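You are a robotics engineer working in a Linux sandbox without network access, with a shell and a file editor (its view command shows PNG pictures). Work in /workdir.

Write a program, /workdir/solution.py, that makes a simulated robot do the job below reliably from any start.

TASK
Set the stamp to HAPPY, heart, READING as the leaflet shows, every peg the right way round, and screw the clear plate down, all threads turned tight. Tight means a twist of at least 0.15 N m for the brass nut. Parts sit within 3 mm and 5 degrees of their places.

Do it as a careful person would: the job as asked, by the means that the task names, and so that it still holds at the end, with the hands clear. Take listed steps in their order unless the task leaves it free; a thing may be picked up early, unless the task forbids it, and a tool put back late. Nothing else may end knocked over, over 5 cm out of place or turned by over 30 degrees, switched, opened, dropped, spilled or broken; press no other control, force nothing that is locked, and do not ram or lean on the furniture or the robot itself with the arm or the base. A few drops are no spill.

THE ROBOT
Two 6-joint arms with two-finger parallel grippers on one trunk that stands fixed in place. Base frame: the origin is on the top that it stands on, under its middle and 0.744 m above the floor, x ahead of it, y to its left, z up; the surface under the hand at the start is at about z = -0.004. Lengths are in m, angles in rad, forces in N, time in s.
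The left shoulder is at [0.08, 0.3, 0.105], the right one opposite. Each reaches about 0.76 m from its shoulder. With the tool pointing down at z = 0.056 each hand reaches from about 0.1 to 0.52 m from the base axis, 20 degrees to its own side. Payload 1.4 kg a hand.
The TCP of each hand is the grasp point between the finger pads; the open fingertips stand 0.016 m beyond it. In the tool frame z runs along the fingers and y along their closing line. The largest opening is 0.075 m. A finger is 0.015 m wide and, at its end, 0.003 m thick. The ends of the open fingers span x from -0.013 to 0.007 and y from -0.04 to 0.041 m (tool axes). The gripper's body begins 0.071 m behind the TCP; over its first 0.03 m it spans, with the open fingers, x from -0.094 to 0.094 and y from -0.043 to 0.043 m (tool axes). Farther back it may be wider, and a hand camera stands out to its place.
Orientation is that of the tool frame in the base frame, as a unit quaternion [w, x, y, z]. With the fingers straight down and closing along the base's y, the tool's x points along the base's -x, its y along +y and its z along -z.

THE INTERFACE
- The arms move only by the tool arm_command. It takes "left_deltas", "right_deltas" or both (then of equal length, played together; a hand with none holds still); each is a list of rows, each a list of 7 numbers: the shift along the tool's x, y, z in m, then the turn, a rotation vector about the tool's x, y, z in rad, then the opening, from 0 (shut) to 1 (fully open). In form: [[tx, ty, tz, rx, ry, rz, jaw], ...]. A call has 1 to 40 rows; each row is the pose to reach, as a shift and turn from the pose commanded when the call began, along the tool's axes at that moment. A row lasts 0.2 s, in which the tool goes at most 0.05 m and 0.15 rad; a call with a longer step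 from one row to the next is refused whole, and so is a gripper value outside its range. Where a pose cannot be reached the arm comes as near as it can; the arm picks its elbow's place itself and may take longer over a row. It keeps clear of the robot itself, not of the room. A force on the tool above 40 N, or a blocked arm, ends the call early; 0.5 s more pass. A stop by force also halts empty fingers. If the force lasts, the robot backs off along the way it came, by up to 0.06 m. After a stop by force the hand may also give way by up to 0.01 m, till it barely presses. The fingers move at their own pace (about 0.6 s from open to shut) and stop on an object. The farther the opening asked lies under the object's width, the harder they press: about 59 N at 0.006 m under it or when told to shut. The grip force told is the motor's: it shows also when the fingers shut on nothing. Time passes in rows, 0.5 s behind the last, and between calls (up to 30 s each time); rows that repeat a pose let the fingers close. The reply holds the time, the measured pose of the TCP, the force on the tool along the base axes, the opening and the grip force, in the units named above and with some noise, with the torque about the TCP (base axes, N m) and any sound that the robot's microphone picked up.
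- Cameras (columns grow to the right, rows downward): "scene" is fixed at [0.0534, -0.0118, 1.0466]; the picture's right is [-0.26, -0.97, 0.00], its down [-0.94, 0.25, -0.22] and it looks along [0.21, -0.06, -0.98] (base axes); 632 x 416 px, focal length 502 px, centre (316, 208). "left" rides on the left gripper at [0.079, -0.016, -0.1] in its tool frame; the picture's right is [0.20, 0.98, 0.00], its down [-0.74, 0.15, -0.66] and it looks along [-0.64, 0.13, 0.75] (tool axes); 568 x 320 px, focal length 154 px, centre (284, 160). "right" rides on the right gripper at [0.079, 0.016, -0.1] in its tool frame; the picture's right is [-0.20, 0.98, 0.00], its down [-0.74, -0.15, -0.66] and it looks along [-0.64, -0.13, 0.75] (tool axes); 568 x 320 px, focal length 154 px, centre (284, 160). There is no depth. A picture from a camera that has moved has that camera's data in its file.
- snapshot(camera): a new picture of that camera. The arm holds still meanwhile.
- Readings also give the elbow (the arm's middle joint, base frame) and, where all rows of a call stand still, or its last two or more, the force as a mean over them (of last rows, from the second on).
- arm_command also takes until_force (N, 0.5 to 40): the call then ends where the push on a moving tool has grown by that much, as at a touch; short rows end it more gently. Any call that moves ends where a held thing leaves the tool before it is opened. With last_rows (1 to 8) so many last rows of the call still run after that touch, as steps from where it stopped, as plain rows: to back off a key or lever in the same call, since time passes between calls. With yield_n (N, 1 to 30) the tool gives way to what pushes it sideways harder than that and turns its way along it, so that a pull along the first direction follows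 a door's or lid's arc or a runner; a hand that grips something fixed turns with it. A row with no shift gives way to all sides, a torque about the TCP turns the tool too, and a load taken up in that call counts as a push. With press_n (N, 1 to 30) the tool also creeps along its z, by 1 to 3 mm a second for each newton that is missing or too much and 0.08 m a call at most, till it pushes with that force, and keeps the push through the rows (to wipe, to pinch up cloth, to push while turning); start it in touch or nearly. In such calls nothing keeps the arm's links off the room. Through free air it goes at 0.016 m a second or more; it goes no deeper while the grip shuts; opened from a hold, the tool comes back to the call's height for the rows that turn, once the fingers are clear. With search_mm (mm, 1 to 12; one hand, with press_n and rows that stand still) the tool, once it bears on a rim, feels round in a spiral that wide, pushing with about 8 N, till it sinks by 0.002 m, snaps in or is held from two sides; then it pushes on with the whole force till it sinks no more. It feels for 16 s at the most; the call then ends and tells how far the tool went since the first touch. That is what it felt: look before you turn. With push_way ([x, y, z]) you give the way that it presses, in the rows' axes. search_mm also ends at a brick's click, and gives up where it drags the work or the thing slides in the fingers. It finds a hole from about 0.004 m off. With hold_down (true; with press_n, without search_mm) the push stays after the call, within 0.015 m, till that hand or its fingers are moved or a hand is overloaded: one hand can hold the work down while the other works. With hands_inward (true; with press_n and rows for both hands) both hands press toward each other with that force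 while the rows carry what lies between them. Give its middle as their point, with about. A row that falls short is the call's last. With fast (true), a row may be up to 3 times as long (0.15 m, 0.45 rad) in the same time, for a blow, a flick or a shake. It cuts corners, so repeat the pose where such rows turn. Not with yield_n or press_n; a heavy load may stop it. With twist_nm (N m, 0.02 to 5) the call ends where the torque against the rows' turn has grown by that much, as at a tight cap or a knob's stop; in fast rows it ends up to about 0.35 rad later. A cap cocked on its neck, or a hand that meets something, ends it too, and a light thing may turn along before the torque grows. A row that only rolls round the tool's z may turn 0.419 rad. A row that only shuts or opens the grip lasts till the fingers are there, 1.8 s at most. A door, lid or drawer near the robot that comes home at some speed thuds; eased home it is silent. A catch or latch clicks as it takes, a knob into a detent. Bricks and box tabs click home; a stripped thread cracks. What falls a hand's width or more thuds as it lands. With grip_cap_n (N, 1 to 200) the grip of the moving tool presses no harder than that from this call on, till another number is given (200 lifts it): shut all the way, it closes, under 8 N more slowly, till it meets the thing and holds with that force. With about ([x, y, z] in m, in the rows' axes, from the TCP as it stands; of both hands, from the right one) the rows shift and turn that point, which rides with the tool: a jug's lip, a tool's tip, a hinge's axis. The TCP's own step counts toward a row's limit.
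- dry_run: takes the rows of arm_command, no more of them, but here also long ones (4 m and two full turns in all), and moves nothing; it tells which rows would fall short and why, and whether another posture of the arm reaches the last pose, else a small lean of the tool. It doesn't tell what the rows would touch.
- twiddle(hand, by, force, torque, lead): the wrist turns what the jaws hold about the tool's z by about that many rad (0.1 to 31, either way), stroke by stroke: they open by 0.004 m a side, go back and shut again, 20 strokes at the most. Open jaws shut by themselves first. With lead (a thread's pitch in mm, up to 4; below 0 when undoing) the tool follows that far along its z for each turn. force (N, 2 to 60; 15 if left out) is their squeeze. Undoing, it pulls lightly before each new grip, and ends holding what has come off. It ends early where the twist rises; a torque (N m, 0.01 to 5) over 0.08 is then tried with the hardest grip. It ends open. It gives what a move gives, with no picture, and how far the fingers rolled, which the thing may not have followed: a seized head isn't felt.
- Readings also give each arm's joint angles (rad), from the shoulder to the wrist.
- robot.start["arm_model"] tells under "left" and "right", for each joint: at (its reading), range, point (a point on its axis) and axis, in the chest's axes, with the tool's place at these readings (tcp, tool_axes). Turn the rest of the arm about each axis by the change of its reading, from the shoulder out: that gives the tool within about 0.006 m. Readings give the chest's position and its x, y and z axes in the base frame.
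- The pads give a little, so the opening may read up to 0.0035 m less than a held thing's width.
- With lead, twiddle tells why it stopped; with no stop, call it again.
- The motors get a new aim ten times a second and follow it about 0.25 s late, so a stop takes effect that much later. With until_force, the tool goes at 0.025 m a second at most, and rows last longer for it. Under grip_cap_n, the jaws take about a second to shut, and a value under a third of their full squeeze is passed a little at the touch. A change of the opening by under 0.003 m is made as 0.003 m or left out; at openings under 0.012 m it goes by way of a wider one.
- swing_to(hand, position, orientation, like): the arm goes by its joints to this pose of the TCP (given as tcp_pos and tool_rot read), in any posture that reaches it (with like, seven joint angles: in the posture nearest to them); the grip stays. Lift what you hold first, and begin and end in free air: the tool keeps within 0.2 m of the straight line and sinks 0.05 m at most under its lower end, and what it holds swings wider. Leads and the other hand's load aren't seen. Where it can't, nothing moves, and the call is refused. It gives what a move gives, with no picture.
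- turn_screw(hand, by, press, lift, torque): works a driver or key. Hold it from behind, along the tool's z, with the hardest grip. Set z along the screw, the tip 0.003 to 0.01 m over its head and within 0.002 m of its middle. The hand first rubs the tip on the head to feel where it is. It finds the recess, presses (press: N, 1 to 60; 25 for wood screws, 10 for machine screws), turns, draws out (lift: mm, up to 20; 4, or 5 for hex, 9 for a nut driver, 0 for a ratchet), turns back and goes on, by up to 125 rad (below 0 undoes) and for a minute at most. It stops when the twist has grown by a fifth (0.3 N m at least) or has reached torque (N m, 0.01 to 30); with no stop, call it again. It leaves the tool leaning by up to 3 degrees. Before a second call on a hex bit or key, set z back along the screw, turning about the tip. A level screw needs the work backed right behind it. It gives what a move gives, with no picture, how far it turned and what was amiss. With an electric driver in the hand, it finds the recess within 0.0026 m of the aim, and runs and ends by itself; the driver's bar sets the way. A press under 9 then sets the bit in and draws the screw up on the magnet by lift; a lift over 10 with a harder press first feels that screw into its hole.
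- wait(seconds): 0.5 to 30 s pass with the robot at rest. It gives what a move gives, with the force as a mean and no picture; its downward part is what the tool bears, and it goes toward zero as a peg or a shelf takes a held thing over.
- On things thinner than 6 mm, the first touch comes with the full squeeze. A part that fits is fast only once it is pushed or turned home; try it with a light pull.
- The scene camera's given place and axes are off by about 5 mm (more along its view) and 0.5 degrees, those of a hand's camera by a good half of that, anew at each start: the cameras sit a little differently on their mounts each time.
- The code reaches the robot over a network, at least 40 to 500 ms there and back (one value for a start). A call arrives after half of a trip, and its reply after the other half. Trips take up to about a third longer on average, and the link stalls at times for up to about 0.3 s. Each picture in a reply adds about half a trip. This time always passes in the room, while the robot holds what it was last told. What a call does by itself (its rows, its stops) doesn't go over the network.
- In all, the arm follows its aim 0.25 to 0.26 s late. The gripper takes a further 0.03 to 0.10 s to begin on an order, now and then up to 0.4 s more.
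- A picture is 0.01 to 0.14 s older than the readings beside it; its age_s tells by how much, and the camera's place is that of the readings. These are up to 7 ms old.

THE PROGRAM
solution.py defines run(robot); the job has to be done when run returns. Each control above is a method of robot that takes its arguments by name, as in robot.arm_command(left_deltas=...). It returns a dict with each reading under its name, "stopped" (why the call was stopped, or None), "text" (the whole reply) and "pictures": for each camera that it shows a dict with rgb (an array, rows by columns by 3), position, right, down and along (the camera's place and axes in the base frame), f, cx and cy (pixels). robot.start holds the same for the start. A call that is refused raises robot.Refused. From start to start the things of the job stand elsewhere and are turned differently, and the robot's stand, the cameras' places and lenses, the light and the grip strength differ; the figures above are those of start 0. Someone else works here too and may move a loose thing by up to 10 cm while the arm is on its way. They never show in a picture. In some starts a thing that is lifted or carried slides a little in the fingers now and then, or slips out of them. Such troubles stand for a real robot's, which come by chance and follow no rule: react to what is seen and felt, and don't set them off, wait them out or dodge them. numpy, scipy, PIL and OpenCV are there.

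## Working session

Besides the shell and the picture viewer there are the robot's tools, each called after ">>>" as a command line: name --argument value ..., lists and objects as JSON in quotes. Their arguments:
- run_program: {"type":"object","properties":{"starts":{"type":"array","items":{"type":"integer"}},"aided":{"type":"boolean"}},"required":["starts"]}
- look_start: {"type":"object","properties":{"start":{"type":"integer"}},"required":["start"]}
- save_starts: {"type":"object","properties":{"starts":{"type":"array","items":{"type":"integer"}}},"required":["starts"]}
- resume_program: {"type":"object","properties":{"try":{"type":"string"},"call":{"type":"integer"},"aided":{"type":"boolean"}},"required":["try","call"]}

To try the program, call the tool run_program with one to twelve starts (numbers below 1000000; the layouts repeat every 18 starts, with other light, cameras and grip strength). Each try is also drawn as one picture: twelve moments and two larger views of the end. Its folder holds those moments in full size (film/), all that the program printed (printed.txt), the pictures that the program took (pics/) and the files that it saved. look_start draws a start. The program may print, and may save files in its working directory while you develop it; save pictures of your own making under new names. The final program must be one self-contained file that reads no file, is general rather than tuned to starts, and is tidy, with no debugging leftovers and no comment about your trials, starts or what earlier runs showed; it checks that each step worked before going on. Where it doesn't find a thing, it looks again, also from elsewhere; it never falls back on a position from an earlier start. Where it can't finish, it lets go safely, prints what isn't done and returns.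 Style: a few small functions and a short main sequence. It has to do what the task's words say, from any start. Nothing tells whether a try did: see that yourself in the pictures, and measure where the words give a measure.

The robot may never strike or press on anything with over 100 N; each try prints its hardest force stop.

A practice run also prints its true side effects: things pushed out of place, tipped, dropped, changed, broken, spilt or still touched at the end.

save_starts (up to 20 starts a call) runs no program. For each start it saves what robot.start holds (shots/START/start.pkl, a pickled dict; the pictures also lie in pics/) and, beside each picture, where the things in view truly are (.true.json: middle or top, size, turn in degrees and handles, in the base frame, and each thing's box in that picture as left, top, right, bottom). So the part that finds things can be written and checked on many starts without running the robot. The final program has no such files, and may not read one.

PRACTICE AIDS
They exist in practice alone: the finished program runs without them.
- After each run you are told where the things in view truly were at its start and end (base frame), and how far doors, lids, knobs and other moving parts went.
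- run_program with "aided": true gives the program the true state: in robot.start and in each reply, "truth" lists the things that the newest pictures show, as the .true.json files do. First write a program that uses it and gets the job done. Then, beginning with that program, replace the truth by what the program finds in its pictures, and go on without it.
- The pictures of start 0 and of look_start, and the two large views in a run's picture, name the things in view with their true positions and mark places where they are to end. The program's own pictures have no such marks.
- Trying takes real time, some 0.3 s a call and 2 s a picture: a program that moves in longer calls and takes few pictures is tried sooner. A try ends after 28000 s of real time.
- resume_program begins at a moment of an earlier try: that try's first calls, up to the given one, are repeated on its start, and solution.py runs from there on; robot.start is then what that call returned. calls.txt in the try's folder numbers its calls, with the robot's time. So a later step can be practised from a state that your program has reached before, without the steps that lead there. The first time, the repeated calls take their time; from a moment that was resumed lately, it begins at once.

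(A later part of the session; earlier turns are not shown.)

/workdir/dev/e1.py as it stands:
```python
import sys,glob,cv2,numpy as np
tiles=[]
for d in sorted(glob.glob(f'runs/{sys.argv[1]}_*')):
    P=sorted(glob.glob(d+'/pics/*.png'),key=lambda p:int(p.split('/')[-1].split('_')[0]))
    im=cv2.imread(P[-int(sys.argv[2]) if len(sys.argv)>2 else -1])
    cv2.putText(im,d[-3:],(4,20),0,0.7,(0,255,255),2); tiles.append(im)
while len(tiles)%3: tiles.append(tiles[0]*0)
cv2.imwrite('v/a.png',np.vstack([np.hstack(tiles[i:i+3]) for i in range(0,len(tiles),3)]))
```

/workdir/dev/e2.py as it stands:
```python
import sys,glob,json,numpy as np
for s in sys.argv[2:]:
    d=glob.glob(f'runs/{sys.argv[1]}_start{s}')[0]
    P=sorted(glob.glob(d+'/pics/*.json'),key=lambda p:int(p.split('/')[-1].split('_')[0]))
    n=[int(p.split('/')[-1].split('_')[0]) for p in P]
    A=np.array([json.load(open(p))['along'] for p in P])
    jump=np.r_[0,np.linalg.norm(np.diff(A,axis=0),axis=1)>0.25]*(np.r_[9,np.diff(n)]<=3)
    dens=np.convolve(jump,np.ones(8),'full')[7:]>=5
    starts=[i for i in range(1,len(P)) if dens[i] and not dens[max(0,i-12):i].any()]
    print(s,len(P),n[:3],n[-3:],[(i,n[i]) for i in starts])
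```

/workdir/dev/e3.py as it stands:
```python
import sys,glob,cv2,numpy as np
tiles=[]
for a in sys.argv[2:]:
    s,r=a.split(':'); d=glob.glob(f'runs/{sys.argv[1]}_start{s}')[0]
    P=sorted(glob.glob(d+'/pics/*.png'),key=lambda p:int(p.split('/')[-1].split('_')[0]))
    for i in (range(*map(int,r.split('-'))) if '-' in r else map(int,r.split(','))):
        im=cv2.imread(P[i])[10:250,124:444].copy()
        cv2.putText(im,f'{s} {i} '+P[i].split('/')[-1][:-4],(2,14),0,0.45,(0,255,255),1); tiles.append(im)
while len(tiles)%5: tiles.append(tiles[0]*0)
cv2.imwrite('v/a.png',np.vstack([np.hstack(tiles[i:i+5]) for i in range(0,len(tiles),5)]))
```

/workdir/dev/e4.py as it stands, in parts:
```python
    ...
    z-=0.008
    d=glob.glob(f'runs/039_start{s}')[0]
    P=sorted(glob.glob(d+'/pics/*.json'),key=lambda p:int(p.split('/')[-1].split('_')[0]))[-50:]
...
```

View /workdir/v/a.png

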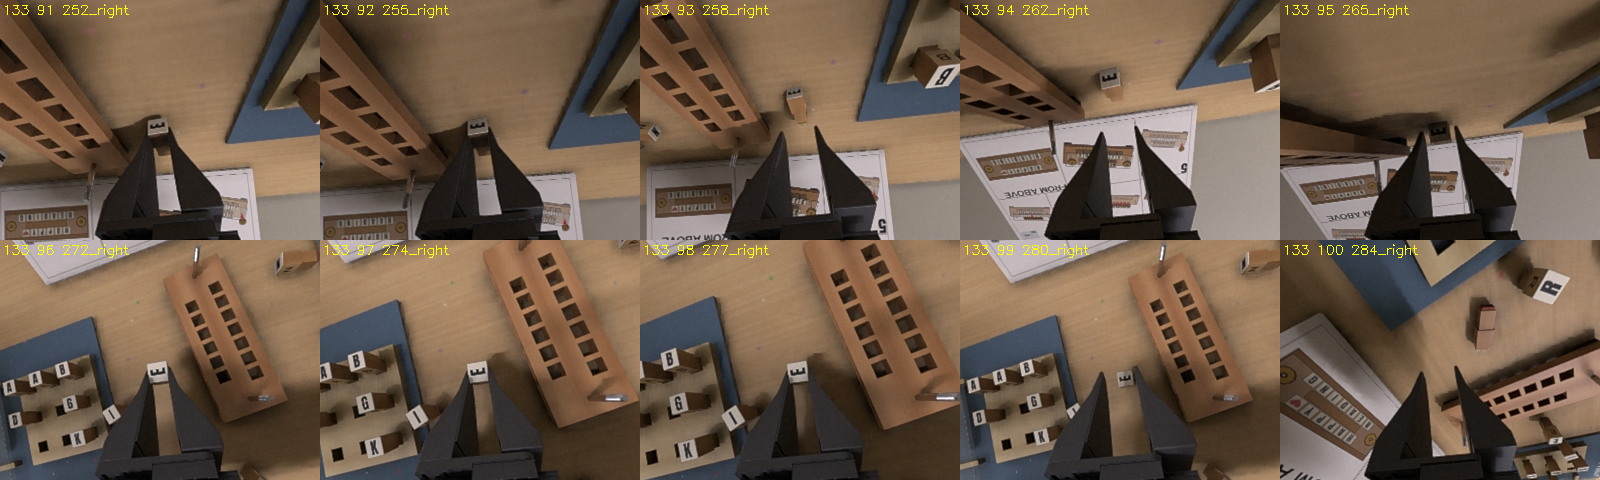

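View /workdir/v/b.png

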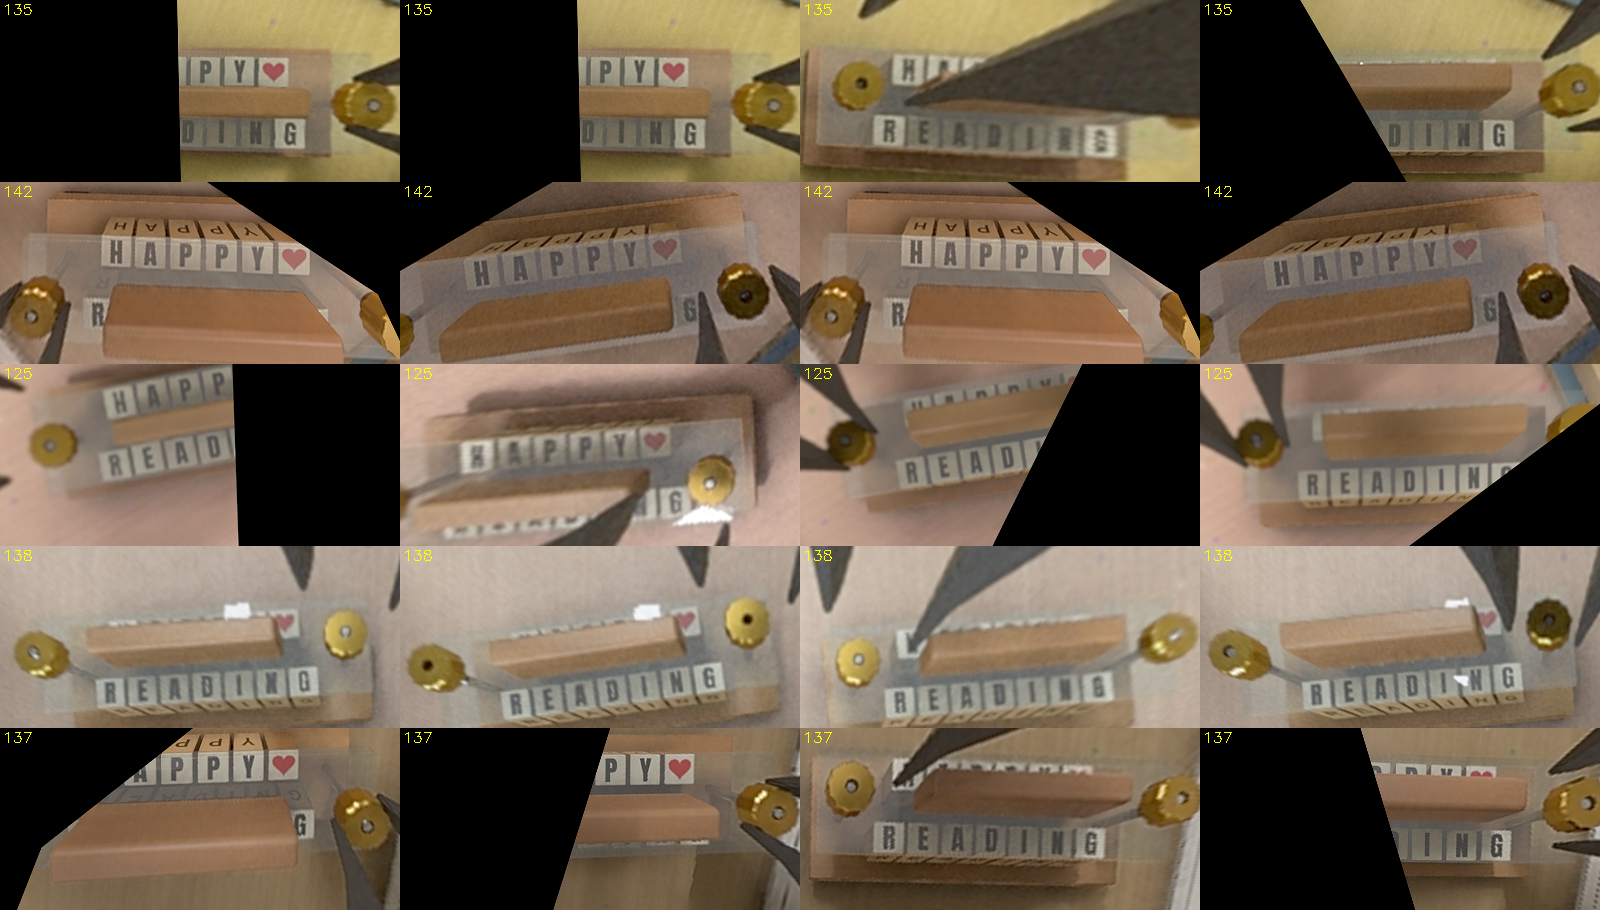

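```bash
cd /workdir && python3 dev/e3.py 039 142:160-180-2; ls -la v/a.png
```

```text
-rw-r--r-- 1 agent agent 1256906 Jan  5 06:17 v/a.png
```

View /workdir/v/a.png

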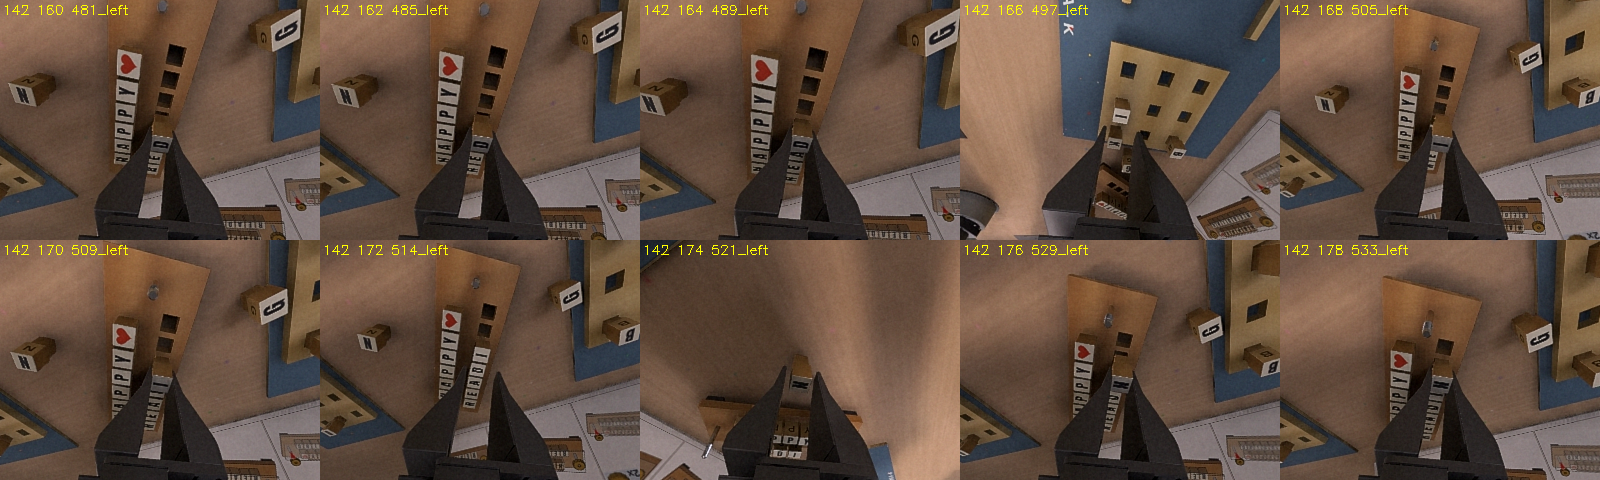

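>>> run_program --starts '[127,128,129,131,134,139,140,141,150,153]'

```text
start 127: the program ran to its end; ended at 2531 s after 988 calls; force stops 0; side effects: none; picture: runs/040_start127/film.png
truly, at the start (base frame, m): stamp holder middle [0.286, 0.042, 0.025], turned 180.0 degrees; letter a peg middle [0.347, 0.283, 0.02], turned -89.0 degrees; letter a peg middle [0.348, 0.244, 0.02], turned -89.0 degrees; letter d peg middle [0.304, 0.282, 0.02], turned -89.0 degrees; letter e peg middle [0.336, 0.145, 0.002], turned 113.0 degrees; letter g peg middle [0.306, 0.204, 0.02], turned -89.0 degrees; letter h peg middle [0.261, 0.281, 0.02], turned -89.0 degrees; letter i peg middle [0.181, 0.207, 0.014], turned -88.0 degrees; letter n peg middle [0.385, -0.131, 0.014], turned -76.0 degrees; letter p peg middle [0.381, -0.298, 0.02], turned -77.0 degrees; letter p peg middle [0.318, -0.178, 0.02], turned -88.0 degrees; letter r peg middle [0.319, -0.217, 0.02], turned -88.0 degrees; letter y peg middle [0.24, -0.255, 0.02], turned -125.0 degrees; heart peg middle [0.224, -0.212, 0.02], turned 25.0 degrees; press plate middle [0.418, 0.31, 0.014], turned -95.0 degrees; brass nut middle [0.238, -0.352, 0.006], turned -119.0 degrees
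truly, at the end (base frame, m): stamp holder middle [0.287, 0.037, 0.025], turned -177.0 degrees; letter a peg middle [0.318, 0.021, 0.016], turned -177.0 degrees; letter a peg middle [0.306, 0.055, 0.016], turned -177.0 degrees; letter d peg middle [0.286, 0.055, 0.016], turned -178.0 degrees; letter e peg middle [0.326, 0.057, 0.016], turned -177.0 degrees; letter g peg middle [0.228, 0.051, 0.016], turned -177.0 degrees; letter h peg middle [0.338, 0.022, 0.016], turned -177.0 degrees; letter i peg middle [0.267, 0.053, 0.016], turned 3.0 degrees; letter n peg middle [0.247, 0.052, 0.016], turned -177.0 degrees; letter p peg middle [0.298, 0.02, 0.016], turned -177.0 degrees; letter p peg middle [0.279, 0.019, 0.016], turned -177.0 degrees; letter r peg middle [0.345, 0.058, 0.016], turned -177.0 degrees; letter y peg middle [0.259, 0.018, 0.016], turned -177.0 degrees; heart peg middle [0.239, 0.016, 0.016], turned -177.0 degrees; press plate middle [0.288, 0.037, 0.051], turned -177.0 degrees; brass nut middle [0.203, 0.032, 0.049], turned -32.0 degrees
The stamp is set and screwed down.

start 128: the program ran to its end; ended at 3739 s after 1468 calls; force stops 0; side effects: none; picture: runs/040_start128/film.png
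truly, at the start (base frame, m): stamp holder middle [0.368, -0.048, 0.022], turned -174.0 degrees; letter a peg middle [0.321, 0.24, 0.017], turned -77.0 degrees; letter a peg middle [0.329, 0.203, 0.017], turned -77.0 degrees; letter d peg middle [0.28, 0.231, 0.017], turned -77.0 degrees; letter e peg middle [0.289, 0.194, 0.017], turned -77.0 degrees; letter g peg middle [0.306, 0.089, 0.012], turned 167.0 degrees; letter h peg middle [0.181, 0.215, 0.017], turned 49.0 degrees; letter i peg middle [0.161, 0.135, 0.012], turned 170.0 degrees; letter n peg middle [0.4, -0.186, 0.012], turned -173.0 degrees; letter p peg middle [0.503, -0.336, 0.017], turned -44.0 degrees; letter p peg middle [0.356, -0.194, 0.012], turned -16.0 degrees; letter r peg middle [0.385, -0.283, 0.017], turned -79.0 degrees; letter y peg middle [0.306, -0.335, 0.017], turned 63.0 degrees; heart peg middle [0.351, -0.328, 0.017], turned -79.0 degrees; press plate middle [0.234, 0.31, 0.023], turned -172.0 degrees; brass nut middle [0.495, -0.395, 0.004], turned -164.0 degrees
truly, at the end (base frame, m): stamp holder middle [0.359, -0.052, 0.022], turned -172.0 degrees; letter a peg middle [0.376, -0.032, 0.013], turned -172.0 degrees; letter d peg middle [0.357, -0.035, 0.013], turned -172.0 degrees; letter e peg middle [0.394, -0.03, 0.013], turned -173.0 degrees; letter g peg middle [0.3, -0.042, 0.013], turned -173.0 degrees; letter i peg middle [0.337, -0.037, 0.013], turned -172.0 degrees; letter n peg middle [0.319, -0.039, 0.013], turned -172.0 degrees; letter r peg middle [0.413, -0.027, 0.013], turned -172.0 degrees; letter y peg middle [0.333, -0.072, 0.013], turned -172.0 degrees; heart peg middle [0.314, -0.075, 0.013], turned -173.0 degrees; press plate middle [0.359, -0.052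, 0.048], turned 8.0 degrees; brass nut middle [0.44, -0.041, 0.046], turned 53.0 degrees; brass nut middle [0.277, -0.063, 0.046], turned -77.0 degrees; yellow t-shirt middle [0.166, 0.524, 0.023], its own corners (two of the hem, then the upper outer ends) [[0.187, 0.448, -0.007], [0.164, 0.517, -0.007], [0.253, 0.592, -0.007], [0.102, 0.455, -0.007]], the middle of its top edge [0.171, 0.611, -0.003], 20% lying open; letter s peg middle [0.392, -0.32, 0.017], turned -79.0 degrees; letter board middle [0.397, -0.324, 0.0], turned -79.0 degrees
Setback: the left arm was stopped: stopped in row 5 (left hand): the held thing left the tool; the commanded pose is now the measured one.
Setback: the right arm was stopped: stopped in row 10 (right hand): the held thing left the tool; the commanded pose is now the measured one.
The stamp is set and screwed down.

start 129: the program ran to its end; ended at 3534 s after 1516 calls; force stops 0; side effects: none; picture: runs/040_start129/film.png
truly, at the start (base frame, m): stamp holder middle [0.373, -0.073, 0.023], turned -44.0 degrees; letter a peg middle [0.35, 0.234, 0.019], turned -86.0 degrees; letter a peg middle [0.352, 0.196, 0.019], turned -86.0 degrees; letter d peg middle [0.308, 0.231, 0.019], turned -86.0 degrees; letter e peg middle [0.311, 0.193, 0.019], turned -86.0 degrees; letter g peg middle [0.313, 0.155, 0.019], turned -86.0 degrees; letter h peg middle [0.238, 0.222, 0.019], turned -88.0 degrees; letter i peg middle [0.162, 0.203, 0.001], turned 66.0 degrees; letter n peg middle [0.361, -0.256, 0.019], turned -98.0 degrees; letter p peg middle [0.371, -0.39, 0.019], turned -145.0 degrees; letter p peg middle [0.32, -0.251, 0.019], turned -98.0 degrees; letter r peg middle [0.315, -0.288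, 0.019], turned -98.0 degrees; letter y peg middle [0.274, -0.283, 0.019], turned -98.0 degrees; heart peg middle [0.228, -0.285, 0.019], turned -91.0 degrees; press plate middle [0.291, 0.354, 0.017], turned -23.0 degrees; brass nut middle [0.231, -0.395, 0.005], turned 158.0 degrees
truly, at the end (base frame, m): stamp holder middle [0.366, -0.068, 0.023], turned -45.0 degrees; letter a peg middle [0.358, -0.036, 0.015], turned -46.0 degrees; letter a peg middle [0.341, -0.066, 0.015], turned -46.0 degrees; letter d peg middle [0.354, -0.08, 0.015], turned -46.0 degrees; letter e peg middle [0.328, -0.053, 0.015], turned -45.0 degrees; letter g peg middle [0.394, -0.12, 0.015], turned -45.0 degrees; letter h peg middle [0.345, -0.022, 0.015], turned 134.0 degrees; letter i peg middle [0.367, -0.094, 0.015], turned 135.0 degrees; letter n peg middle [0.381, -0.107, 0.015], turned 135.0 degrees; letter r peg middle [0.314, -0.039, 0.015], turned -46.0 degrees; heart peg middle [0.411, -0.09, 0.015], turned -45.0 degrees; press plate middle [0.366, -0.068, 0.049], turned -45.0 degrees; brass nut middle [0.423, -0.126, 0.047], turned 15.0 degrees; brass nut middle [0.309, -0.01, 0.047], turned -18.0 degrees; yellow t-shirt middle [0.247, 0.558, 0.025], its own corners (two of the hem, then the upper outer ends) [[0.255, 0.479, -0.006], [0.244, 0.551, -0.006], [0.344, 0.611, -0.006], [0.172, 0.5, -0.006]], the middle of its top edge [0.266, 0.642, -0.002], 20% lying open; tea towel middle [0.337, -0.643, 0.01], its own corners [[0.222, -0.689, -0.006], [0.309, -0.638, -0.006], [0.417, -0.702, -0.006], [0.307, -0.541, -0.006]], 24% lying open
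Setback: the right arm was stopped: stopped in row 10 (right hand): the held thing left the tool; the commanded pose is now the measured one.
Setback: the nut is no longer where it was.
Setback: the nut did not go in.
The stamp is set and screwed down.

start 131: the program ran to its end; ended at 2698 s after 1235 calls; force stops 0; side effects: none; picture: runs/040_start131/film.png
truly, at the start (base frame, m): stamp holder middle [0.291, -0.028, 0.022], turned -172.0 degrees; letter a peg middle [0.323, 0.229, 0.017], turned -83.0 degrees; letter a peg middle [0.328, 0.192, 0.017], turned -83.0 degrees; letter d peg middle [0.282, 0.224, 0.017], turned -83.0 degrees; letter e peg middle [0.291, 0.089, 0.011], turned -123.0 degrees; letter g peg middle [0.291, 0.149, 0.017], turned -83.0 degrees; letter h peg middle [0.142, 0.197, 0.011], turned -93.0 degrees; letter i peg middle [0.251, 0.093, 0.011], turned -80.0 degrees; letter n peg middle [0.402, -0.206, 0.017], turned 16.0 degrees; letter p peg middle [0.386, -0.312, 0.017], turned -82.0 degrees; letter p peg middle [0.334, -0.244, 0.017], turned -82.0 degrees; letter r peg middle [0.339, -0.281, 0.017], turned -82.0 degrees; heart peg middle [0.236, -0.282, 0.017], turned 56.0 degrees; press plate middle [0.277, 0.3, 0.023], turned 7.0 degrees; brass nut middle [0.266, -0.378, 0.004], turned -136.0 degrees; brass nut middle [0.399, -0.353, 0.004], turned -95.0 degrees
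truly, at the end (base frame, m): stamp holder middle [0.292, -0.035, 0.022], turned -171.0 degrees; letter a peg middle [0.322, -0.047, 0.013], turned -171.0 degrees; letter g peg middle [0.234, -0.026, 0.013], turned -172.0 degrees; letter h peg middle [0.341, -0.044, 0.013], turned -171.0 degrees; letter i peg middle [0.271, -0.02, 0.013], turned 9.0 degrees; letter n peg middle [0.252, -0.023, 0.013], turned 8.0 degrees; letter p peg middle [0.285, -0.052, 0.013], turned -171.0 degrees; letter p peg middle [0.304, -0.05, 0.013], turned -171.0 degrees; letter y peg middle [0.266, -0.055, 0.013], turned -171.0 degrees; heart peg middle [0.248, -0.058, 0.013], turned -172.0 degrees; press plate middle [0.292, -0.034, 0.047], turned -171.0 degrees; brass nut middle [0.372, -0.022, 0.045], turned 51.0 degrees; brass nut middle [0.212, -0.047, 0.045], turned -71.0 degrees; yellow t-shirt middle [0.184, 0.538, 0.023], its own corners (two of the hem, then the upper outer ends) [[0.199, 0.46, -0.007], [0.182, 0.531, -0.007], [0.276, 0.599, -0.008], [0.115, 0.474, -0.008]], the middle of its top edge [0.196, 0.624, -0.004], 20% lying open; tea towel middle [0.382, -0.65, 0.008], its own corners [[0.271, -0.706, -0.008], [0.353, -0.647, -0.008], [0.467, -0.702, -0.008], [0.342, -0.551, -0.008]], 24% lying open; letter board middle [0.349, -0.322, -0.001], turned -82.0 degrees
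Setback: turning a nut was stopped: stopped in row 6 (left hand): the held thing left the tool; the commanded pose is now the measured one.
The stamp is set and screwed down.

start 134: the program ran to its end; ended at 2836 s after 1116 calls; force stops 0; side effects: none; picture: runs/040_start134/film.png
truly, at the start (base frame, m): stamp holder middle [0.386, 0.05, 0.024], turned -177.0 degrees; letter a peg middle [0.45, 0.249, 0.019], turned -107.0 degrees; letter a peg middle [0.438, 0.21, 0.019], turned -107.0 degrees; letter d peg middle [0.407, 0.262, 0.019], turned -107.0 degrees; letter e peg middle [0.396, 0.223, 0.019], turned -107.0 degrees; letter g peg middle [0.396, 0.118, 0.0], turned 71.0 degrees; letter h peg middle [0.291, 0.291, 0.019], turned -54.0 degrees; letter i peg middle [0.292, 0.247, 0.019], turned -114.0 degrees; letter n peg middle [0.394, -0.189, 0.019], turned -145.0 degrees; letter p peg middle [0.331, -0.281, 0.019], turned -107.0 degrees; letter y peg middle [0.212, -0.072, 0.013], turned 75.0 degrees; heart peg middle [0.215, -0.204, 0.019], turned 118.0 degrees; press plate middle [0.492, 0.35, 0.024], turned -39.0 degrees; brass nut middle [0.327, -0.341, 0.005], turned -10.0 degrees; brass nut middle [0.385, -0.334, 0.005], turned 7.0 degrees; letter o peg middle [0.343, -0.243, 0.019], turned -107.0 degrees
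truly, at the end (base frame, m): stamp holder middle [0.387, 0.048, 0.024], turned -178.0 degrees; letter a peg middle [0.407, 0.066, 0.015], turned -177.0 degrees; letter a peg middle [0.418, 0.031, 0.015], turned -178.0 degrees; letter d peg middle [0.387, 0.066, 0.015], turned -178.0 degrees; letter e peg middle [0.427, 0.068, 0.015], turned -178.0 degrees; letter g peg middle [0.326, 0.063, 0.015], turned -178.0 degrees; letter h peg middle [0.438, 0.032, 0.015], turned 2.0 degrees; letter i peg middle [0.367, 0.065, 0.015], turned 2.0 degrees; letter n peg middle [0.346, 0.064, 0.015], turned -178.0 degrees; letter p peg middle [0.378, 0.029, 0.015], turned -178.0 degrees; letter p peg middle [0.398, 0.03, 0.015], turned -179.0 degrees; letter r peg middle [0.447, 0.068, 0.015], turned -177.0 degrees; letter y peg middle [0.358, 0.028, 0.015], turned -177.0 degrees; heart peg middle [0.337, 0.027, 0.015], turned -178.0 degrees; press plate middle [0.387, 0.047, 0.051], turned 2.0 degrees; brass nut middle [0.474, 0.051, 0.049], turned -107.0 degrees
The stamp is set and screwed down.

start 139: the program ran to its end; ended at 3228 s after 1278 calls; force stops 0; side effects: none; picture: runs/040_start139/film.png
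truly, at the start (base frame, m): stamp holder middle [0.347, -0.036, 0.026], turned -62.0 degrees; letter a peg middle [0.345, 0.253, 0.021], turned -84.0 degrees; letter a peg middle [0.348, 0.214, 0.021], turned -84.0 degrees; letter d peg middle [0.302, 0.248, 0.021], turned -84.0 degrees; letter e peg middle [0.306, 0.21, 0.021], turned -84.0 degrees; letter g peg middle [0.369, 0.105, 0.003], turned 113.0 degrees; letter h peg middle [0.178, 0.228, 0.015], turned -76.0 degrees; letter i peg middle [0.184, 0.145, 0.015], turned 111.0 degrees; letter n peg middle [0.395, -0.151, 0.003], turned -71.0 degrees; letter p peg middle [0.407, -0.321, 0.021], turned 48.0 degrees; letter p peg middle [0.35, -0.215, 0.021], turned -84.0 degrees; letter r peg middle [0.354, -0.253, 0.021], turned -84.0 degrees; heart peg middle [0.316, -0.297, 0.021], turned -84.0 degrees; press plate middle [0.299, 0.327, 0.027], turned 6.0 degrees; brass nut middle [0.371, -0.398, 0.007], turned 2.0 degrees; brass nut middle [0.473, -0.236, 0.007], turned -121.0 degrees
truly, at the end (base frame, m): stamp holder middle [0.343, -0.037, 0.026], turned -66.0 degrees; letter a peg middle [0.32, -0.026, 0.017], turned -66.0 degrees; letter d peg middle [0.328, -0.044, 0.017], turned -66.0 degrees; letter e peg middle [0.312, -0.008, 0.017], turned -66.0 degrees; letter g peg middle [0.351, -0.097, 0.017], turned -66.0 degrees; letter h peg middle [0.339, 0.015, 0.017], turned -66.0 degrees; letter i peg middle [0.335, -0.062, 0.017], turned -66.0 degrees; letter n peg middle [0.343, -0.08, 0.017], turned 114.0 degrees; letter r peg middle [0.304, 0.009, 0.017], turned -66.0 degrees; heart peg middle [0.379, -0.074, 0.017], turned -66.0 degrees; press plate middle [0.343, -0.036, 0.052], turned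 -66.0 degrees; brass nut middle [0.309, 0.04, 0.05], turned 58.0 degrees; brass nut middle [0.378, -0.113, 0.05], turned 179.0 degrees; yellow t-shirt middle [0.225, 0.577, 0.027], its own corners (two of the hem, then the upper outer ends) [[0.237, 0.499, -0.004], [0.222, 0.57, -0.004], [0.318, 0.636, -0.004], [0.154, 0.515, -0.004]], the middle of its top edge [0.239, 0.663, -0.001], 20% lying open; tea towel middle [0.388, -0.616, 0.012], its own corners [[0.276, -0.669, -0.005], [0.359, -0.612, -0.004], [0.472, -0.67, -0.005], [0.351, -0.516, -0.005]], 24% lying open; letter s peg middle [0.357, -0.292, 0.021], turned -84.0 degrees
Setback: the holder is no longer where it was.
The stamp is set and screwed down.

start 140: the program ran to its end; ended at 2282 s after 940 calls; force stops 0; side effects: none; picture: runs/040_start140/film.png
truly, at the start (base frame, m): stamp holder middle [0.245, 0.055, 0.032], turned 108.0 degrees; letter a peg middle [0.331, 0.329, 0.027], turned -93.0 degrees; letter a peg middle [0.329, 0.286, 0.027], turned -93.0 degrees; letter d peg middle [0.284, 0.332, 0.027], turned -93.0 degrees; letter e peg middle [0.377, 0.217, 0.027], turned -96.0 degrees; letter g peg middle [0.279, 0.246, 0.027], turned -93.0 degrees; letter h peg middle [0.236, 0.334, 0.027], turned -93.0 degrees; letter i peg middle [0.189, 0.333, 0.027], turned -2.0 degrees; letter n peg middle [0.313, -0.128, 0.027], turned -95.0 degrees; letter p peg middle [0.383, -0.269, 0.027], turned 60.0 degrees; letter p peg middle [0.335, -0.065, 0.007], turned -50.0 degrees; letter r peg middle [0.262, -0.167, 0.027], turned -95.0 degrees; letter y peg middle [0.215, -0.163, 0.027], turned -95.0 degrees; heart peg middle [0.211, -0.206, 0.027], turned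 -95.0 degrees; press plate middle [0.271, 0.426, 0.033], turned -17.0 degrees; brass nut middle [0.281, -0.286, 0.012], turned -5.0 degrees
truly, at the end (base frame, m): stamp holder middle [0.242, 0.056, 0.032], turned 109.0 degrees; letter a peg middle [0.234, 0.019, 0.022], turned 109.0 degrees; letter g peg middle [0.24, 0.123, 0.022], turned 108.0 degrees; letter h peg middle [0.241, -0.002, 0.022], turned 109.0 degrees; letter n peg middle [0.247, 0.102, 0.022], turned -71.0 degrees; letter p peg middle [0.227, 0.039, 0.022], turned 109.0 degrees; letter p peg middle [0.22, 0.059, 0.022], turned 109.0 degrees; letter y peg middle [0.213, 0.08, 0.022], turned 109.0 degrees; heart peg middle [0.206, 0.1, 0.022], turned 109.0 degrees; press plate middle [0.242, 0.055, 0.061], turned -71.0 degrees; brass nut middle [0.272, -0.032, 0.059], turned 149.0 degrees; brass nut middle [0.212, 0.143, 0.059], turned 14.0 degrees; tea towel middle [0.238, -0.535, 0.015], its own corners [[0.12, -0.571, -0.002], [0.211, -0.527, -0.001], [0.313, -0.601, -0.002], [0.217, -0.431, -0.002]], 24% lying open; yellow t-shirt middle [0.258, 0.669, 0.029], its own corners (two of the hem, then the upper outer ends) [[0.258, 0.59, -0.001], [0.253, 0.662, -0.001], [0.359, 0.713, -0.001], [0.178, 0.618, -0.001]], the middle of its top edge [0.285, 0.751, 0.003], 20% lying open; letter board middle [0.289, 0.337, 0.007], turned -93.0 degrees; letter k peg middle [0.232, 0.248, 0.027], turned -93.0 degrees
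The stamp is set and screwed down.

start 141: the program ran to its end; ended at 2571 s after 1143 calls; force stops 0; side effects: none; picture: runs/040_start141/film.png
truly, at the start (base frame, m): stamp holder middle [0.306, 0.052, 0.027], turned 126.0 degrees; letter a peg middle [0.418, 0.314, 0.022], turned -101.0 degrees; letter a peg middle [0.41, 0.274, 0.022], turned -101.0 degrees; letter d peg middle [0.374, 0.323, 0.022], turned -101.0 degrees; letter e peg middle [0.366, 0.283, 0.022], turned -101.0 degrees; letter g peg middle [0.358, 0.243, 0.022], turned -101.0 degrees; letter h peg middle [0.269, 0.304, 0.022], turned 118.0 degrees; letter i peg middle [0.319, 0.218, 0.022], turned 99.0 degrees; letter n peg middle [0.373, -0.121, 0.022], turned 77.0 degrees; letter p peg middle [0.349, -0.251, 0.022], turned -164.0 degrees; letter p peg middle [0.319, -0.087, 0.022], turned 92.0 degrees; letter r peg middle [0.278, -0.156, 0.022], turned -101.0 degrees; letter y peg middle [0.179, -0.171, 0.022], turned 91.0 degrees; heart peg middle [0.226, -0.187, 0.022], turned -101.0 degrees; press plate middle [0.415, 0.425, 0.028], turned 12.0 degrees; brass nut middle [0.329, -0.336, 0.008], turned 145.0 degrees
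truly, at the end (base frame, m): stamp holder middle [0.301, 0.052, 0.027], turned 127.0 degrees; letter a peg middle [0.305, 0.017, 0.018], turned 127.0 degrees; letter a peg middle [0.328, 0.047, 0.018], turned 127.0 degrees; letter d peg middle [0.316, 0.063, 0.018], turned 127.0 degrees; letter e peg middle [0.341, 0.031, 0.018], turned 127.0 degrees; letter g peg middle [0.279, 0.112, 0.018], turned 127.0 degrees; letter h peg middle [0.317, 0.001, 0.018], turned 127.0 degrees; letter i peg middle [0.303, 0.079, 0.018], turned 127.0 degrees; letter n peg middle [0.291, 0.096, 0.018], turned -52.0 degrees; letter p peg middle [0.293, 0.033, 0.018], turned 127.0 degrees; letter p peg middle [0.281, 0.049, 0.018], turned 127.0 degrees; letter r peg middle [0.353, 0.014, 0.018], turned 127.0 degrees; letter y peg middle [0.268, 0.066, 0.018], turned 128.0 degrees; heart peg middle [0.256, 0.082, 0.018], turned 127.0 degrees; press plate middle [0.301, 0.052, 0.055], turned -53.0 degrees; brass nut middle [0.354, -0.018, 0.053], turned 35.0 degrees
Setback: the right arm was stopped: stopped in row 9 (right hand): the held thing left the tool; the commanded pose is now the measured one.
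The stamp is set and screwed down.

start 150: the program ran to its end; ended at 3032 s after 1394 calls; force stops 0; side effects: none; picture: runs/040_start150/film.png
truly, at the start (base frame, m): stamp holder middle [0.394, -0.293, 0.026], turned 160.0 degrees; letter a peg middle [0.368, -0.035, 0.02], turned -79.0 degrees; letter a peg middle [0.376, -0.075, 0.02], turned -79.0 degrees; letter d peg middle [0.324, -0.044, 0.02], turned -79.0 degrees; letter e peg middle [0.36, -0.194, 0.002], turned 72.0 degrees; letter g peg middle [0.34, -0.124, 0.02], turned -79.0 degrees; letter h peg middle [0.236, -0.037, 0.02], turned 48.0 degrees; letter i peg middle [0.289, -0.093, 0.02], turned -79.0 degrees; letter n peg middle [0.447, -0.427, 0.002], turned 103.0 degrees; letter p peg middle [0.486, -0.571, 0.02], turned -75.0 degrees; letter p peg middle [0.422, -0.503, 0.02], turned -75.0 degrees; letter r peg middle [0.432, -0.543, 0.02], turned -75.0 degrees; letter y peg middle [0.344, -0.572, 0.02], turned -99.0 degrees; heart peg middle [0.289, -0.587, 0.002], turned 172.0 degrees; press plate middle [0.313, 0.038, 0.027], turned 11.0 degrees; brass nut middle [0.538, -0.515, 0.006], turned -122.0 degrees
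truly, at the end (base frame, m): stamp holder middle [0.391, -0.295, 0.026], turned 160.0 degrees; letter a peg middle [0.416, -0.285, 0.016], turned 161.0 degrees; letter a peg middle [0.413, -0.322, 0.016], turned 160.0 degrees; letter d peg middle [0.397, -0.278, 0.016], turned 160.0 degrees; letter e peg middle [0.435, -0.292, 0.016], turned 160.0 degrees; letter g peg middle [0.34, -0.257, 0.016], turned 160.0 degrees; letter h peg middle [0.432, -0.329, 0.016], turned 160.0 degrees; letter i peg middle [0.378, -0.271, 0.016], turned 160.0 degrees; letter n peg middle [0.359, -0.264, 0.016], turned 160.0 degrees; letter p peg middle [0.394, -0.316, 0.016], turned 160.0 degrees; letter r peg middle [0.454, -0.298, 0.016], turned 160.0 degrees; letter y peg middle [0.356, -0.302, 0.016], turned 161.0 degrees; heart peg middle [0.337, -0.295, 0.016], turned 160.0 degrees; press plate middle [0.391, -0.295, 0.053], turned -20.0 degrees; brass nut middle [0.309, -0.266, 0.051], turned -148.0 degrees; brass nut middle [0.473, -0.324, 0.051], turned -142.0 degrees
Setback: the N is no longer where it was.
The stamp is set and screwed down.

start 153: the program ran to its end; ended at 8864 s after 4014 calls; force stops 0; side effects: none; picture: runs/040_start153/film.png
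truly, at the start (base frame, m): stamp holder middle [0.332, 0.012, 0.025], turned 15.0 degrees; letter a peg middle [0.411, 0.238, 0.02], turned -97.0 degrees; letter a peg middle [0.407, 0.201, 0.02], turned -97.0 degrees; letter d peg middle [0.37, 0.243, 0.02], turned -97.0 degrees; letter e peg middle [0.366, 0.206, 0.02], turned -97.0 degrees; letter g peg middle [0.351, 0.093, 0.003], turned -170.0 degrees; letter h peg middle [0.285, 0.243, 0.02], turned -2.0 degrees; letter i peg middle [0.232, 0.246, 0.014], turned -3.0 degrees; letter n peg middle [0.347, -0.218, 0.02], turned -97.0 degrees; letter p peg middle [0.338, -0.291, 0.02], turned -97.0 degrees; letter p peg middle [0.307, -0.213, 0.02], turned -97.0 degrees; letter r peg middle [0.302, -0.25, 0.02], turned -97.0 degrees; letter y peg middle [0.226, -0.152, 0.014], turned 12.0 degrees; heart peg middle [0.125, -0.231, 0.014], turned 43.0 degrees; press plate middle [0.453, 0.36, 0.019], turned -165.0 degrees; brass nut middle [0.296, -0.323, 0.007], turned -82.0 degrees
truly, at the end (base frame, m): stamp holder middle [0.335, 0.013, 0.025], turned 14.0 degrees; letter a peg middle [0.321, -0.009, 0.016], turned 14.0 degrees; letter a peg middle [0.304, 0.022, 0.016], turned 14.0 degrees; letter d peg middle [0.339, -0.004, 0.016], turned 14.0 degrees; letter g peg middle [0.393, 0.01, 0.016], turned 14.0 degrees; letter i peg middle [0.357, 0.001, 0.016], turned -166.0 degrees; letter n peg middle [0.375, 0.006, 0.016], turned -165.0 degrees; letter p peg middle [0.34, 0.031, 0.016], turned 14.0 degrees; letter p peg middle [0.322, 0.026, 0.016], turned 14.0 degrees; letter y peg middle [0.358, 0.035, 0.016], turned 14.0 degrees; heart peg middle [0.376, 0.04, 0.016], turned 14.0 degrees; press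 plate middle [0.335, 0.013, 0.049], turned -166.0 degrees; brass nut middle [0.412, 0.032, 0.048], turned -147.0 degrees; brass nut middle [0.257, -0.007, 0.048], turned 49.0 degrees; tea towel middle [0.257, -0.622, 0.012], its own corners [[0.136, -0.649, -0.004], [0.23, -0.612, -0.004], [0.327, -0.693, -0.004], [0.243, -0.517, -0.004]], 24% lying open; yellow t-shirt middle [0.358, 0.578, 0.027], its own corners (two of the hem, then the upper outer ends) [[0.353, 0.499, -0.004], [0.354, 0.572, -0.004], [0.462, 0.615, -0.004], [0.275, 0.533, -0.004]], the middle of its top edge [0.391, 0.658, 0.0], 20% lying open
Setback: no peg with the heart was found within reach.
The stamp is set and screwed down.
```

```bash
cd /workdir && python3 dev/e2.py 040 128 129 131 139 141 150 153 && sed -i "s/^H=.*/H={'128':(0.359,-0.052,-172,0.044),'129':(0.366,-0.068,-45,0.045),'131':(0.292,-0.035,-171,0.043),'139':(0.343,-0.037,-66,0.048),'140':(0.242,0.056,109,0.057),'150':(0.391,-0.295,160,0.049),'153':(0.335,0.013,14,0.045)}/; s/039_start/040_start/" dev/e4.py && python3 dev/e4.py && python3 dev/e1.py 040 && ls -la v/a.png v/b.png
```

```text
128 397 [0, 0, 0] [1526, 1534, 1536] [(204, 634), (275, 819)]
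129 445 [0, 0, 0] [1577, 1579, 1583] [(195, 600), (254, 755), (337, 955)]
131 303 [0, 0, 0] [1282, 1293, 1295] [(201, 637)]
139 322 [0, 0, 0] [1338, 1342, 1344] [(204, 626)]
141 315 [0, 0, 0] [1190, 1201, 1203] [(96, 266)]
150 377 [0, 0, 0] [1446, 1454, 1457] [(91, 249)]
153 359 [0, 0, 0] [4093, 4098, 4100] [(191, 2864)]
-rw-r--r-- 1 agent agent 2649429 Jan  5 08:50 v/a.png
-rw-r--r-- 1 agent agent 2173182 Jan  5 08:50 v/b.png
```

View /workdir/v/a.png

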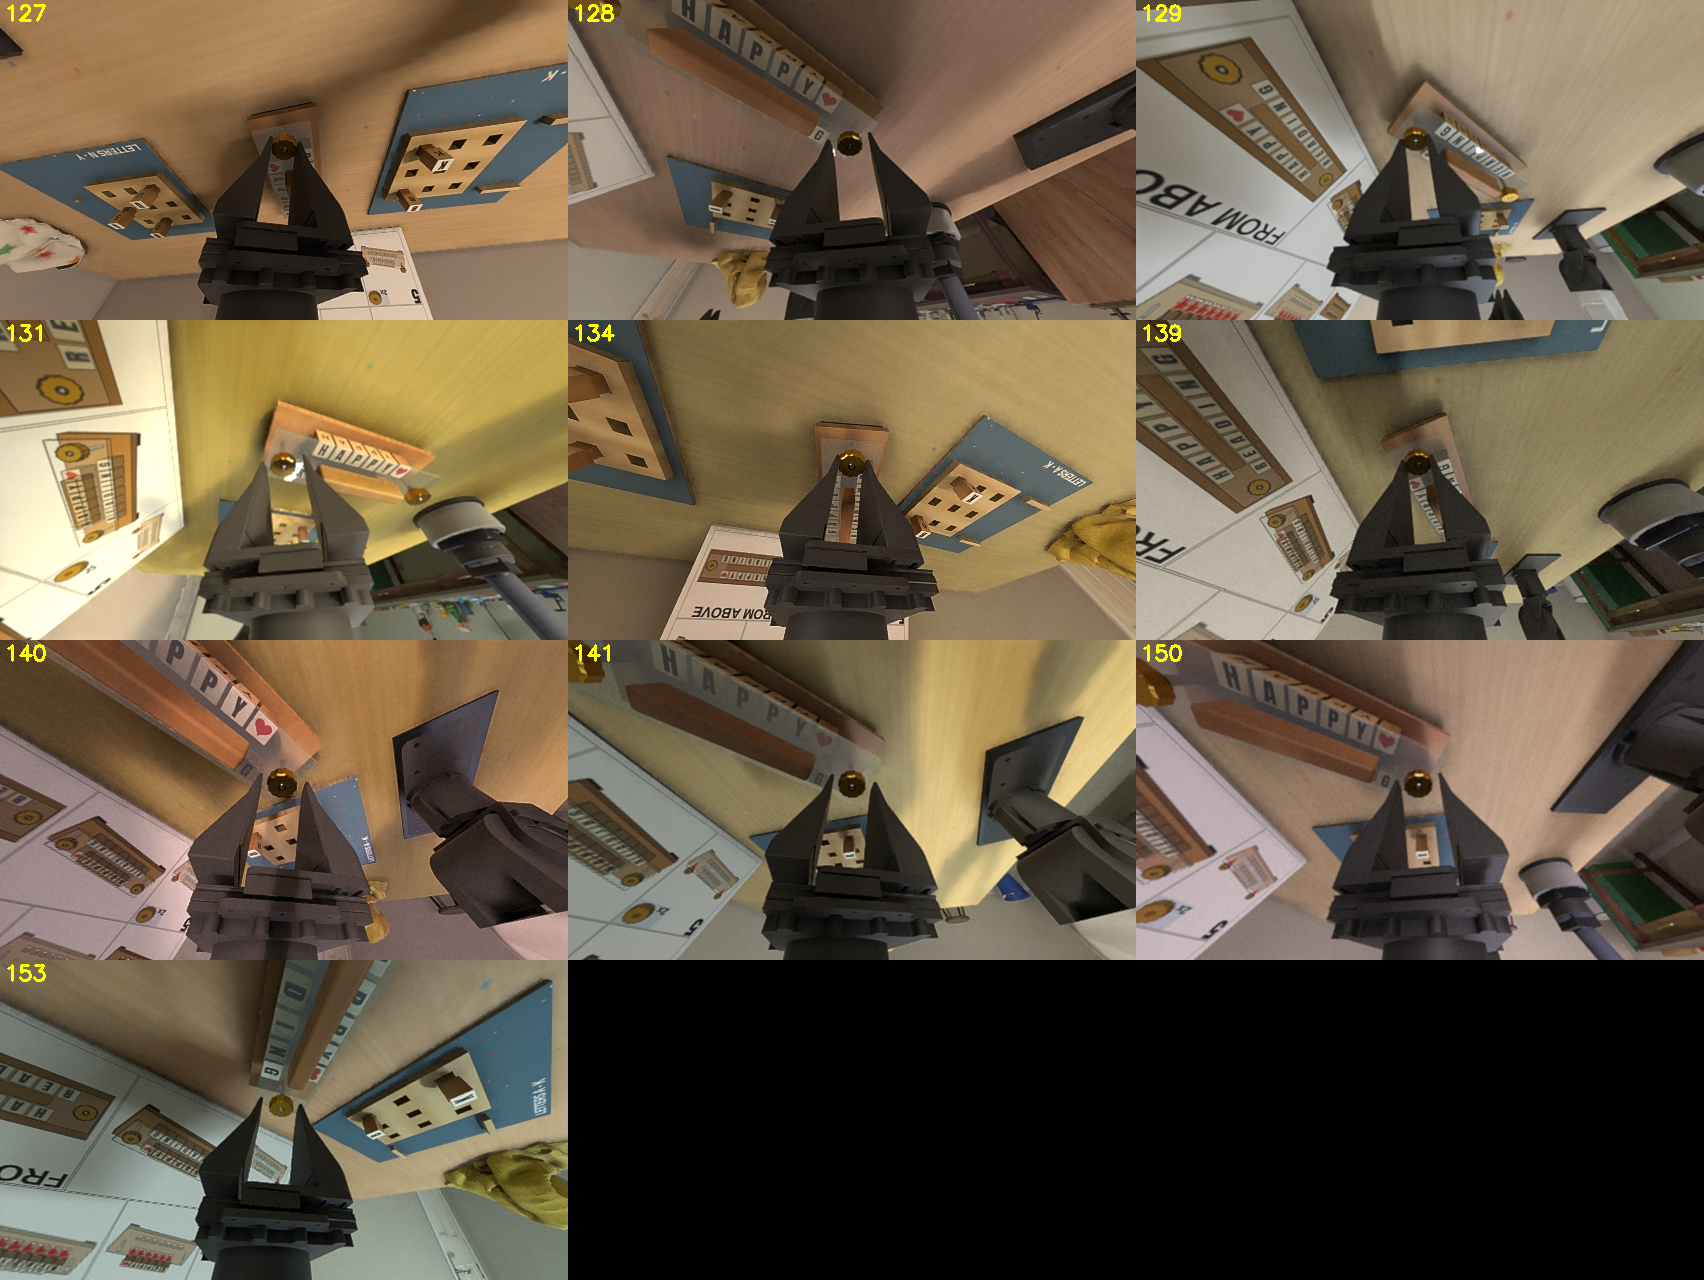

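View /workdir/v/b.png

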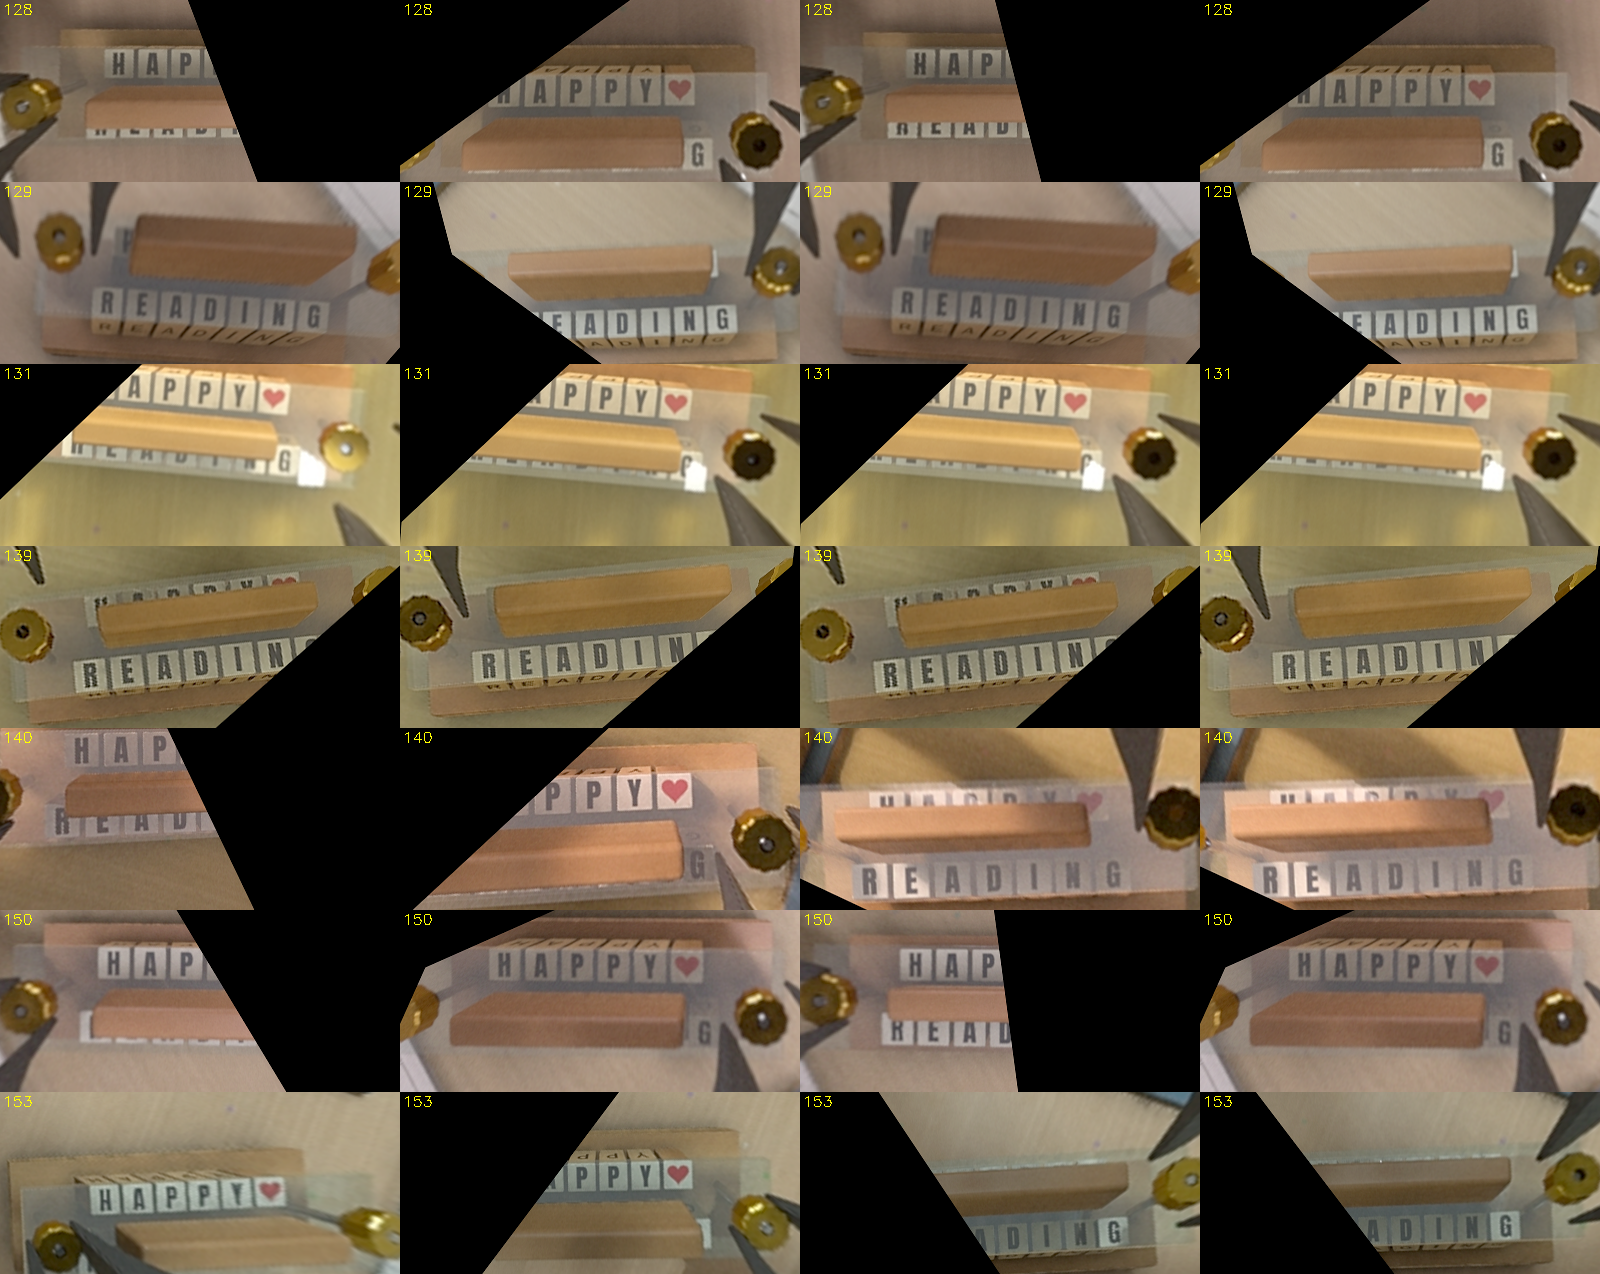

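```bash
cd /workdir && python3 dev/e3.py 040 128:202-205 128:273-275 129:193-196 129:253-256 129:333-337 131:198-202 139:201-205 141:93-97 150:88-91 && cp v/a.png v/c.png && sed -i "s/^H=.*/H={'129':(0.373,-0.073,-44,0.045),'131':(0.291,-0.028,-172,0.043),'153':(0.332,0.012,15,0.045)}/; s/\[-50:\]/[195:285]/" dev/e4.py && python3 dev/e4.py && ls -la v/b.png v/c.png
```

```text
-rw-r--r-- 1 agent agent  887518 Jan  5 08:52 v/b.png
-rw-r--r-- 1 agent agent 3224395 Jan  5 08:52 v/c.png
```

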